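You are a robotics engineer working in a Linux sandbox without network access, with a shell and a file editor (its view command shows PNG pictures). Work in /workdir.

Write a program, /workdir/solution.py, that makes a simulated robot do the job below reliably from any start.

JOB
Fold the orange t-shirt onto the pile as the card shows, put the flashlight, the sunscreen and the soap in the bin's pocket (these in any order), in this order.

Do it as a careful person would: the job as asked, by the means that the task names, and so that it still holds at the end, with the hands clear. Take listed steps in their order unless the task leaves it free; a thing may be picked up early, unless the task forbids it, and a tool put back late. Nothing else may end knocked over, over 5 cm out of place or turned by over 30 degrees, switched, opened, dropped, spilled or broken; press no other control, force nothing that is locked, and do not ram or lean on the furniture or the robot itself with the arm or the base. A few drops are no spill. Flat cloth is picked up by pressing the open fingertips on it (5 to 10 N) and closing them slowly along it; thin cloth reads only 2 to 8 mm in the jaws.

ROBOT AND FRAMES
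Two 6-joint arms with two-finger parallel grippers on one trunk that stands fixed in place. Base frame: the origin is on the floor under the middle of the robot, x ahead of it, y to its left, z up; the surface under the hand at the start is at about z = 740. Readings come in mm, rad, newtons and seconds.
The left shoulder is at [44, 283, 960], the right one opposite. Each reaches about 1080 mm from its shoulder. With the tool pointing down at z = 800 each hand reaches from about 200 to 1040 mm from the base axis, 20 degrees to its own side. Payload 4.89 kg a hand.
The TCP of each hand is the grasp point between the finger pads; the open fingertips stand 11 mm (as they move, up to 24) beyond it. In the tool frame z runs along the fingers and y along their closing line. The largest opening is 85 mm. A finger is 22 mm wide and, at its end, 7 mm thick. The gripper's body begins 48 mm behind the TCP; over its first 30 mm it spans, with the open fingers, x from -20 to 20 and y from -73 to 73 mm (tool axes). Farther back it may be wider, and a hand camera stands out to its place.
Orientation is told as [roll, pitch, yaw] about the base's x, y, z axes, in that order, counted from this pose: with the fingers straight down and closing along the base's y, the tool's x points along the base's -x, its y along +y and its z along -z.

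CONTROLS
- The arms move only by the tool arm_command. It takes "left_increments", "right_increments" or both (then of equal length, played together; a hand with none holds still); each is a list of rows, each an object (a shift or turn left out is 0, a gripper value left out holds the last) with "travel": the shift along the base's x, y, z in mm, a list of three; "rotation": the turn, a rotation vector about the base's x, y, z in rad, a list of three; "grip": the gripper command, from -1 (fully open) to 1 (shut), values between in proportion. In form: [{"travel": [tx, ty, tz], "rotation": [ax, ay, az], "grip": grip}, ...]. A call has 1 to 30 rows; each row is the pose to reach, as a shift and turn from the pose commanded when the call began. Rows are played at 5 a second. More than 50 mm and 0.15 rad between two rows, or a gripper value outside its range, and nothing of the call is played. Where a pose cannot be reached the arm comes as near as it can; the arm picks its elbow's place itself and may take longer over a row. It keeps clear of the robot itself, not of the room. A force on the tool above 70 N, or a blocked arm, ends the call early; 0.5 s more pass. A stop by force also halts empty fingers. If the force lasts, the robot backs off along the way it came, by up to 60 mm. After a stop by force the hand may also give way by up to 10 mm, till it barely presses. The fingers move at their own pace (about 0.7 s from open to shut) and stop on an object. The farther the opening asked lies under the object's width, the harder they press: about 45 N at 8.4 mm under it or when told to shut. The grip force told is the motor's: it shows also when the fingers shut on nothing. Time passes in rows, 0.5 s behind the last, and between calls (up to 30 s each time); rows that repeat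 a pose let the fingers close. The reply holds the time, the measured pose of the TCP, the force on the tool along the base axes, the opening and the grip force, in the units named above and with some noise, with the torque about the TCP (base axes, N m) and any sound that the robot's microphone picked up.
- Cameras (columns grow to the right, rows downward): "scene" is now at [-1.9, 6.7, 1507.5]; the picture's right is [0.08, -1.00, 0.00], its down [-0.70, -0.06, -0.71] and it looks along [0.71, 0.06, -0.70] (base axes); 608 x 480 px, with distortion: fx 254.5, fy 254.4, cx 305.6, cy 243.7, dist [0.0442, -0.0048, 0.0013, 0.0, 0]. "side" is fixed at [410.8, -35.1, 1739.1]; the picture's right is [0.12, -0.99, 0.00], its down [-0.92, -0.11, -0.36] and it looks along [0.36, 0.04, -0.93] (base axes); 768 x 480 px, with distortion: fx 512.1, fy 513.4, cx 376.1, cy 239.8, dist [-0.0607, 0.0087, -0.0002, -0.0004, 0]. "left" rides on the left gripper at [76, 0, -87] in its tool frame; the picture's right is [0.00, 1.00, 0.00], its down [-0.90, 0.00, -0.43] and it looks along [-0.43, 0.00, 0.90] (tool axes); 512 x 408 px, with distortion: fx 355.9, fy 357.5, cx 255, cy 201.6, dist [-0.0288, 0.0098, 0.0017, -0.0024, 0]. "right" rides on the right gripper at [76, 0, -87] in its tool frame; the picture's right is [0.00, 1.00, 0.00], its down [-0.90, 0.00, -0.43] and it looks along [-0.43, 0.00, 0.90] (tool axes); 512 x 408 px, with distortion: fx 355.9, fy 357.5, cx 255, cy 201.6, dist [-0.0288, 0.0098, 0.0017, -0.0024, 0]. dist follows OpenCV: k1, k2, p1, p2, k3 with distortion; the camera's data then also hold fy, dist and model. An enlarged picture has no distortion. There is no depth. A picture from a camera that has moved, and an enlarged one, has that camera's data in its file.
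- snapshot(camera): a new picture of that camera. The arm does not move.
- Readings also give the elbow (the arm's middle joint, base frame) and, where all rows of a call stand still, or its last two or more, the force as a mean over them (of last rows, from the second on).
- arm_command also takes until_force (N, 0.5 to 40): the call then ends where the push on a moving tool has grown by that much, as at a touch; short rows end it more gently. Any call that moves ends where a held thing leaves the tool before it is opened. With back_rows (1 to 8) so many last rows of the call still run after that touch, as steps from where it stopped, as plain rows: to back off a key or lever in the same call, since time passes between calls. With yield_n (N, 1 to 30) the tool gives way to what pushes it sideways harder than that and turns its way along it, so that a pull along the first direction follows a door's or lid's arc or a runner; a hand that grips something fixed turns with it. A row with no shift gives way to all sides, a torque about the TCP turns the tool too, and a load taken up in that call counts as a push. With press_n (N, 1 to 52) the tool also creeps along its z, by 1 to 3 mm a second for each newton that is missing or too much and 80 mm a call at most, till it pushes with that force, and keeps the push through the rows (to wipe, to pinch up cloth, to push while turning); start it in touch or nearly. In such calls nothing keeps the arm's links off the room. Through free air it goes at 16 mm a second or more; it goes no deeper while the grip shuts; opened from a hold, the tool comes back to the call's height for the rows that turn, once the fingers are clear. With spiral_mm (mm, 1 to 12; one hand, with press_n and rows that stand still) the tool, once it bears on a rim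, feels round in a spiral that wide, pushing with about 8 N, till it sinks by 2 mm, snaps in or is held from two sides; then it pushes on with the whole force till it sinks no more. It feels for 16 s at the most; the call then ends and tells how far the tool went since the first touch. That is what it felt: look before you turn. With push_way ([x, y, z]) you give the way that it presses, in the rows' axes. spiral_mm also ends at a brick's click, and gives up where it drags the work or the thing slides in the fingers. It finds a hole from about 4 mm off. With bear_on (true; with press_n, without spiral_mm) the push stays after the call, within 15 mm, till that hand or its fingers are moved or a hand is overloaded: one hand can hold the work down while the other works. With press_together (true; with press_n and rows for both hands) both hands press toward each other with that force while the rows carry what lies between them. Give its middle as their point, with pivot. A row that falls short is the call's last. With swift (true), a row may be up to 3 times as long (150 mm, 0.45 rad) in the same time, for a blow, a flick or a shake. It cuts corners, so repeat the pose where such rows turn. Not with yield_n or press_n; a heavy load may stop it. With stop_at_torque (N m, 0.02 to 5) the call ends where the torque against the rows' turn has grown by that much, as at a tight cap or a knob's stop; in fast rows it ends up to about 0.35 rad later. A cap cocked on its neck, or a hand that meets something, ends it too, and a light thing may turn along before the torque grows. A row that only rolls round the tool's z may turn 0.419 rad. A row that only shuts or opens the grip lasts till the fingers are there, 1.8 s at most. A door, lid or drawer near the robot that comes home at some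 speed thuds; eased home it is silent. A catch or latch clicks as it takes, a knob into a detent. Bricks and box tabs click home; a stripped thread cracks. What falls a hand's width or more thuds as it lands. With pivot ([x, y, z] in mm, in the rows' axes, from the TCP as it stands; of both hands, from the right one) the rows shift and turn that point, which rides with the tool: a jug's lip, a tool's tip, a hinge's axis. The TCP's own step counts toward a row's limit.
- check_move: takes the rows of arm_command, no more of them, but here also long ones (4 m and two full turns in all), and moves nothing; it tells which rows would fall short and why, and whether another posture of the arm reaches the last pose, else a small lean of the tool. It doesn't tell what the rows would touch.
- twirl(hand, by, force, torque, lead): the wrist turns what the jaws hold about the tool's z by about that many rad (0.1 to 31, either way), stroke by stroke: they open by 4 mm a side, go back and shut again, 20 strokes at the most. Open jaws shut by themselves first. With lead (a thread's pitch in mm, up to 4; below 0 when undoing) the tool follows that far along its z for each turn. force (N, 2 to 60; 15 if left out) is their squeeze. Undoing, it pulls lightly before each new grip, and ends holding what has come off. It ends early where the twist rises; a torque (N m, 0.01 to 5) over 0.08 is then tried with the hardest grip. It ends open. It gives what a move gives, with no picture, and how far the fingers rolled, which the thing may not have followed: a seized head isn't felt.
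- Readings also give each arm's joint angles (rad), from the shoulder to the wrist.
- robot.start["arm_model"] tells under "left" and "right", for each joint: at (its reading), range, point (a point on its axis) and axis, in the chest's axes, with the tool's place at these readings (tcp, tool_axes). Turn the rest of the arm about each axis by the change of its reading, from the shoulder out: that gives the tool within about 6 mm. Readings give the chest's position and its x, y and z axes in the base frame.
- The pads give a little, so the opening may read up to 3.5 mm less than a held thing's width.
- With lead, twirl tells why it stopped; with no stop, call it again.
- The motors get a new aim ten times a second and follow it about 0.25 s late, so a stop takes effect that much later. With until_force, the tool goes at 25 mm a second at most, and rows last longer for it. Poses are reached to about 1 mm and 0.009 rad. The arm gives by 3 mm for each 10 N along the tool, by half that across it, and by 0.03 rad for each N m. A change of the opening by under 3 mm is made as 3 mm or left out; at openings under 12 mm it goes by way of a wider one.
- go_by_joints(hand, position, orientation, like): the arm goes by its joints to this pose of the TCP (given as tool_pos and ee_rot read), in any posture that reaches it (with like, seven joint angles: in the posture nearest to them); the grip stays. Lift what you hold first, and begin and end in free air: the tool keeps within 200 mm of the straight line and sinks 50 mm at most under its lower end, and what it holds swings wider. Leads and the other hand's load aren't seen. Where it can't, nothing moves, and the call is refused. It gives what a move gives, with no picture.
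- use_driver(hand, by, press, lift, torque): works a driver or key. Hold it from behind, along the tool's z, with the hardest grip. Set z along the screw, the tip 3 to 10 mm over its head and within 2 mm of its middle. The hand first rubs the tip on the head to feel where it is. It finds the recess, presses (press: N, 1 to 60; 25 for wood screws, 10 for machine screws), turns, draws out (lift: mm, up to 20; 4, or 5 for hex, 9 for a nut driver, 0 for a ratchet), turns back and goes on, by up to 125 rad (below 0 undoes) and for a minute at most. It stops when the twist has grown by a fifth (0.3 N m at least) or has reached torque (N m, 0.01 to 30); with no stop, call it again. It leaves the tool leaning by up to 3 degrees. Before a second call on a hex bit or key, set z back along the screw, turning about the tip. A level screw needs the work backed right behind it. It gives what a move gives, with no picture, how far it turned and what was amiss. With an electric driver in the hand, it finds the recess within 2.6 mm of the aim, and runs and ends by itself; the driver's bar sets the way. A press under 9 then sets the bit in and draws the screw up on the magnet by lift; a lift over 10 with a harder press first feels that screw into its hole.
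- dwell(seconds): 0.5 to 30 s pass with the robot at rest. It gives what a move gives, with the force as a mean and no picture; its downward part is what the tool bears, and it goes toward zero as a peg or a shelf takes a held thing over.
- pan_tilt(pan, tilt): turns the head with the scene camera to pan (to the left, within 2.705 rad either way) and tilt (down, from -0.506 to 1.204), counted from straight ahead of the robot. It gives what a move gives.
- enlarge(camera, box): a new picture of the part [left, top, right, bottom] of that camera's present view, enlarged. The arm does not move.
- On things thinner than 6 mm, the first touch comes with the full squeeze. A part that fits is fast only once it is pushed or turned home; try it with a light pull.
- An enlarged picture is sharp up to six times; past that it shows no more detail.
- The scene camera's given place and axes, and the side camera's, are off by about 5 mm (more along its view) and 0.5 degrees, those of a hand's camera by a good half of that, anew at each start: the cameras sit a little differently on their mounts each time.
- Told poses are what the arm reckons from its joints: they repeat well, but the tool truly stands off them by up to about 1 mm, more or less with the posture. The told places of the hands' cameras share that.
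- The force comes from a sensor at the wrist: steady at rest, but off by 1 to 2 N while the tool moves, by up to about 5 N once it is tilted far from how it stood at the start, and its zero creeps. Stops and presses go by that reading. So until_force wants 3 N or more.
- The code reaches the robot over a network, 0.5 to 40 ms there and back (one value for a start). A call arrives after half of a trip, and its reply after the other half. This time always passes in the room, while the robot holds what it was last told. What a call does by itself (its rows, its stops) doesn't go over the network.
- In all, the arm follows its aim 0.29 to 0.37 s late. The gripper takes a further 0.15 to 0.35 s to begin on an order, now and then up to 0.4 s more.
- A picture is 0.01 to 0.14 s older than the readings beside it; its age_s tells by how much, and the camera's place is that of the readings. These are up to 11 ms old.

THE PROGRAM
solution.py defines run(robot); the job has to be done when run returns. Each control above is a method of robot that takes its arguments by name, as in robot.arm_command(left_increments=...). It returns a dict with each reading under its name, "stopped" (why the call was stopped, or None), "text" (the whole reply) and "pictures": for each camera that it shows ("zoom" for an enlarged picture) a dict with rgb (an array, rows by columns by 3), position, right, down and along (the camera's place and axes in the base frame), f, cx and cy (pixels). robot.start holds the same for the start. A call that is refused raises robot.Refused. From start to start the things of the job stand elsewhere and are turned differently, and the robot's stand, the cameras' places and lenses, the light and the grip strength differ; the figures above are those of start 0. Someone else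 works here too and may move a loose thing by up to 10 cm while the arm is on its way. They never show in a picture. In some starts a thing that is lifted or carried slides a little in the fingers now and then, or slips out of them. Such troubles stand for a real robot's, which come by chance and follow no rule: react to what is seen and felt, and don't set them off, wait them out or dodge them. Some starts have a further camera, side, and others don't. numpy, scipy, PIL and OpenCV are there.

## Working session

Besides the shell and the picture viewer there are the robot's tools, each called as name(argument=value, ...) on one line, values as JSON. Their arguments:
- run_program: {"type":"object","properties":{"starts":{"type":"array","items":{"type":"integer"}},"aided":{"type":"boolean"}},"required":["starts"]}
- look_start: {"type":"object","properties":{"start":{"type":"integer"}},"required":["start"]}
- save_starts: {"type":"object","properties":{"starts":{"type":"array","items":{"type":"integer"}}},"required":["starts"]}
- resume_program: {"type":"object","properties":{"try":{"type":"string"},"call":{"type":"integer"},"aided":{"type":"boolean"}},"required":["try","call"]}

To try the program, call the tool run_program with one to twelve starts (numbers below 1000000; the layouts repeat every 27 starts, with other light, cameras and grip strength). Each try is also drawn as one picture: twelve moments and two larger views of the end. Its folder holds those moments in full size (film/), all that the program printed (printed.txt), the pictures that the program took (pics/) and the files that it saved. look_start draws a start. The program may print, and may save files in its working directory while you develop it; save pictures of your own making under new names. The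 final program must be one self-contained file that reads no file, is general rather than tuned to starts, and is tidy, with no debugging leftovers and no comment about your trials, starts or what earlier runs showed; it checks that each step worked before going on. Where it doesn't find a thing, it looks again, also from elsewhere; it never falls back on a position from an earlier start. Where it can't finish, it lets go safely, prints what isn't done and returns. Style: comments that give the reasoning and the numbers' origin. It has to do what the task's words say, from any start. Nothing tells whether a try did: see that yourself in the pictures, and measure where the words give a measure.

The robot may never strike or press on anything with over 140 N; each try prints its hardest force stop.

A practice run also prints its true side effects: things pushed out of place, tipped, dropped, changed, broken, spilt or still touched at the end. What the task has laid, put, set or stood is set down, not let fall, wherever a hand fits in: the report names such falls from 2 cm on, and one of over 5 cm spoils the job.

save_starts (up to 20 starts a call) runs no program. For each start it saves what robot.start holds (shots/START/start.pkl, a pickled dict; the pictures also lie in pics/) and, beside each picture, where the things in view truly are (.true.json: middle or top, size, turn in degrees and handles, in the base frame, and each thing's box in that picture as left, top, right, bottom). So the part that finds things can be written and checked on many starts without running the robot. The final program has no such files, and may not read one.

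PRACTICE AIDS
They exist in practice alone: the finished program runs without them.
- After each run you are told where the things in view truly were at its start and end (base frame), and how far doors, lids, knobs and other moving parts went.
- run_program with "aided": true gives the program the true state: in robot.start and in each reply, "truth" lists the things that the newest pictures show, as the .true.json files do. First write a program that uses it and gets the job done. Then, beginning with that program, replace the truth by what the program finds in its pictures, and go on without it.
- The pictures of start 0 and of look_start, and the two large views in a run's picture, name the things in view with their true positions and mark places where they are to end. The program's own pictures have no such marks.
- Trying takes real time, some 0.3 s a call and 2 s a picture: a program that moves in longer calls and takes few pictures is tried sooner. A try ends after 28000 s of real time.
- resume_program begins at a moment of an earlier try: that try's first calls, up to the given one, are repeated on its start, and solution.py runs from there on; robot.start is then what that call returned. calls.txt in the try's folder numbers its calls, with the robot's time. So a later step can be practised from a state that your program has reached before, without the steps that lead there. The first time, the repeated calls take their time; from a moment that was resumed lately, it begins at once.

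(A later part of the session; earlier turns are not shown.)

View /workdir/view/a.png

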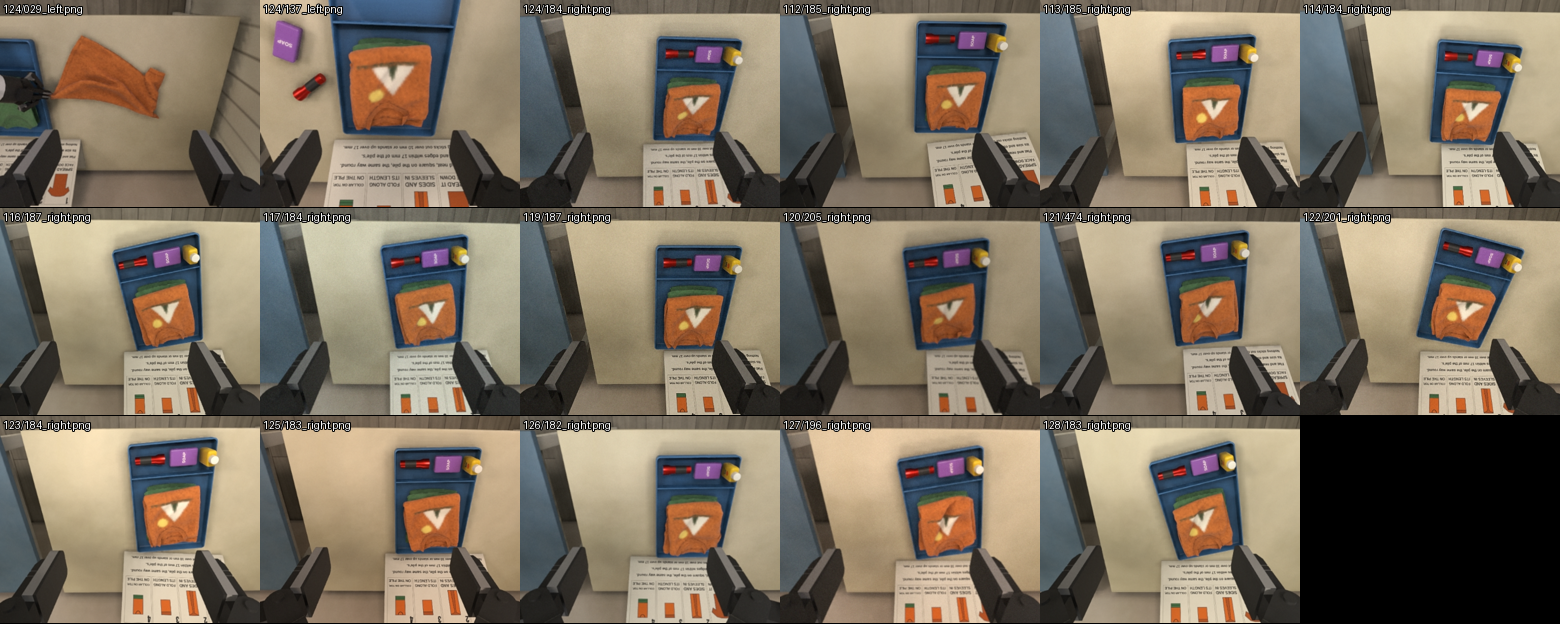

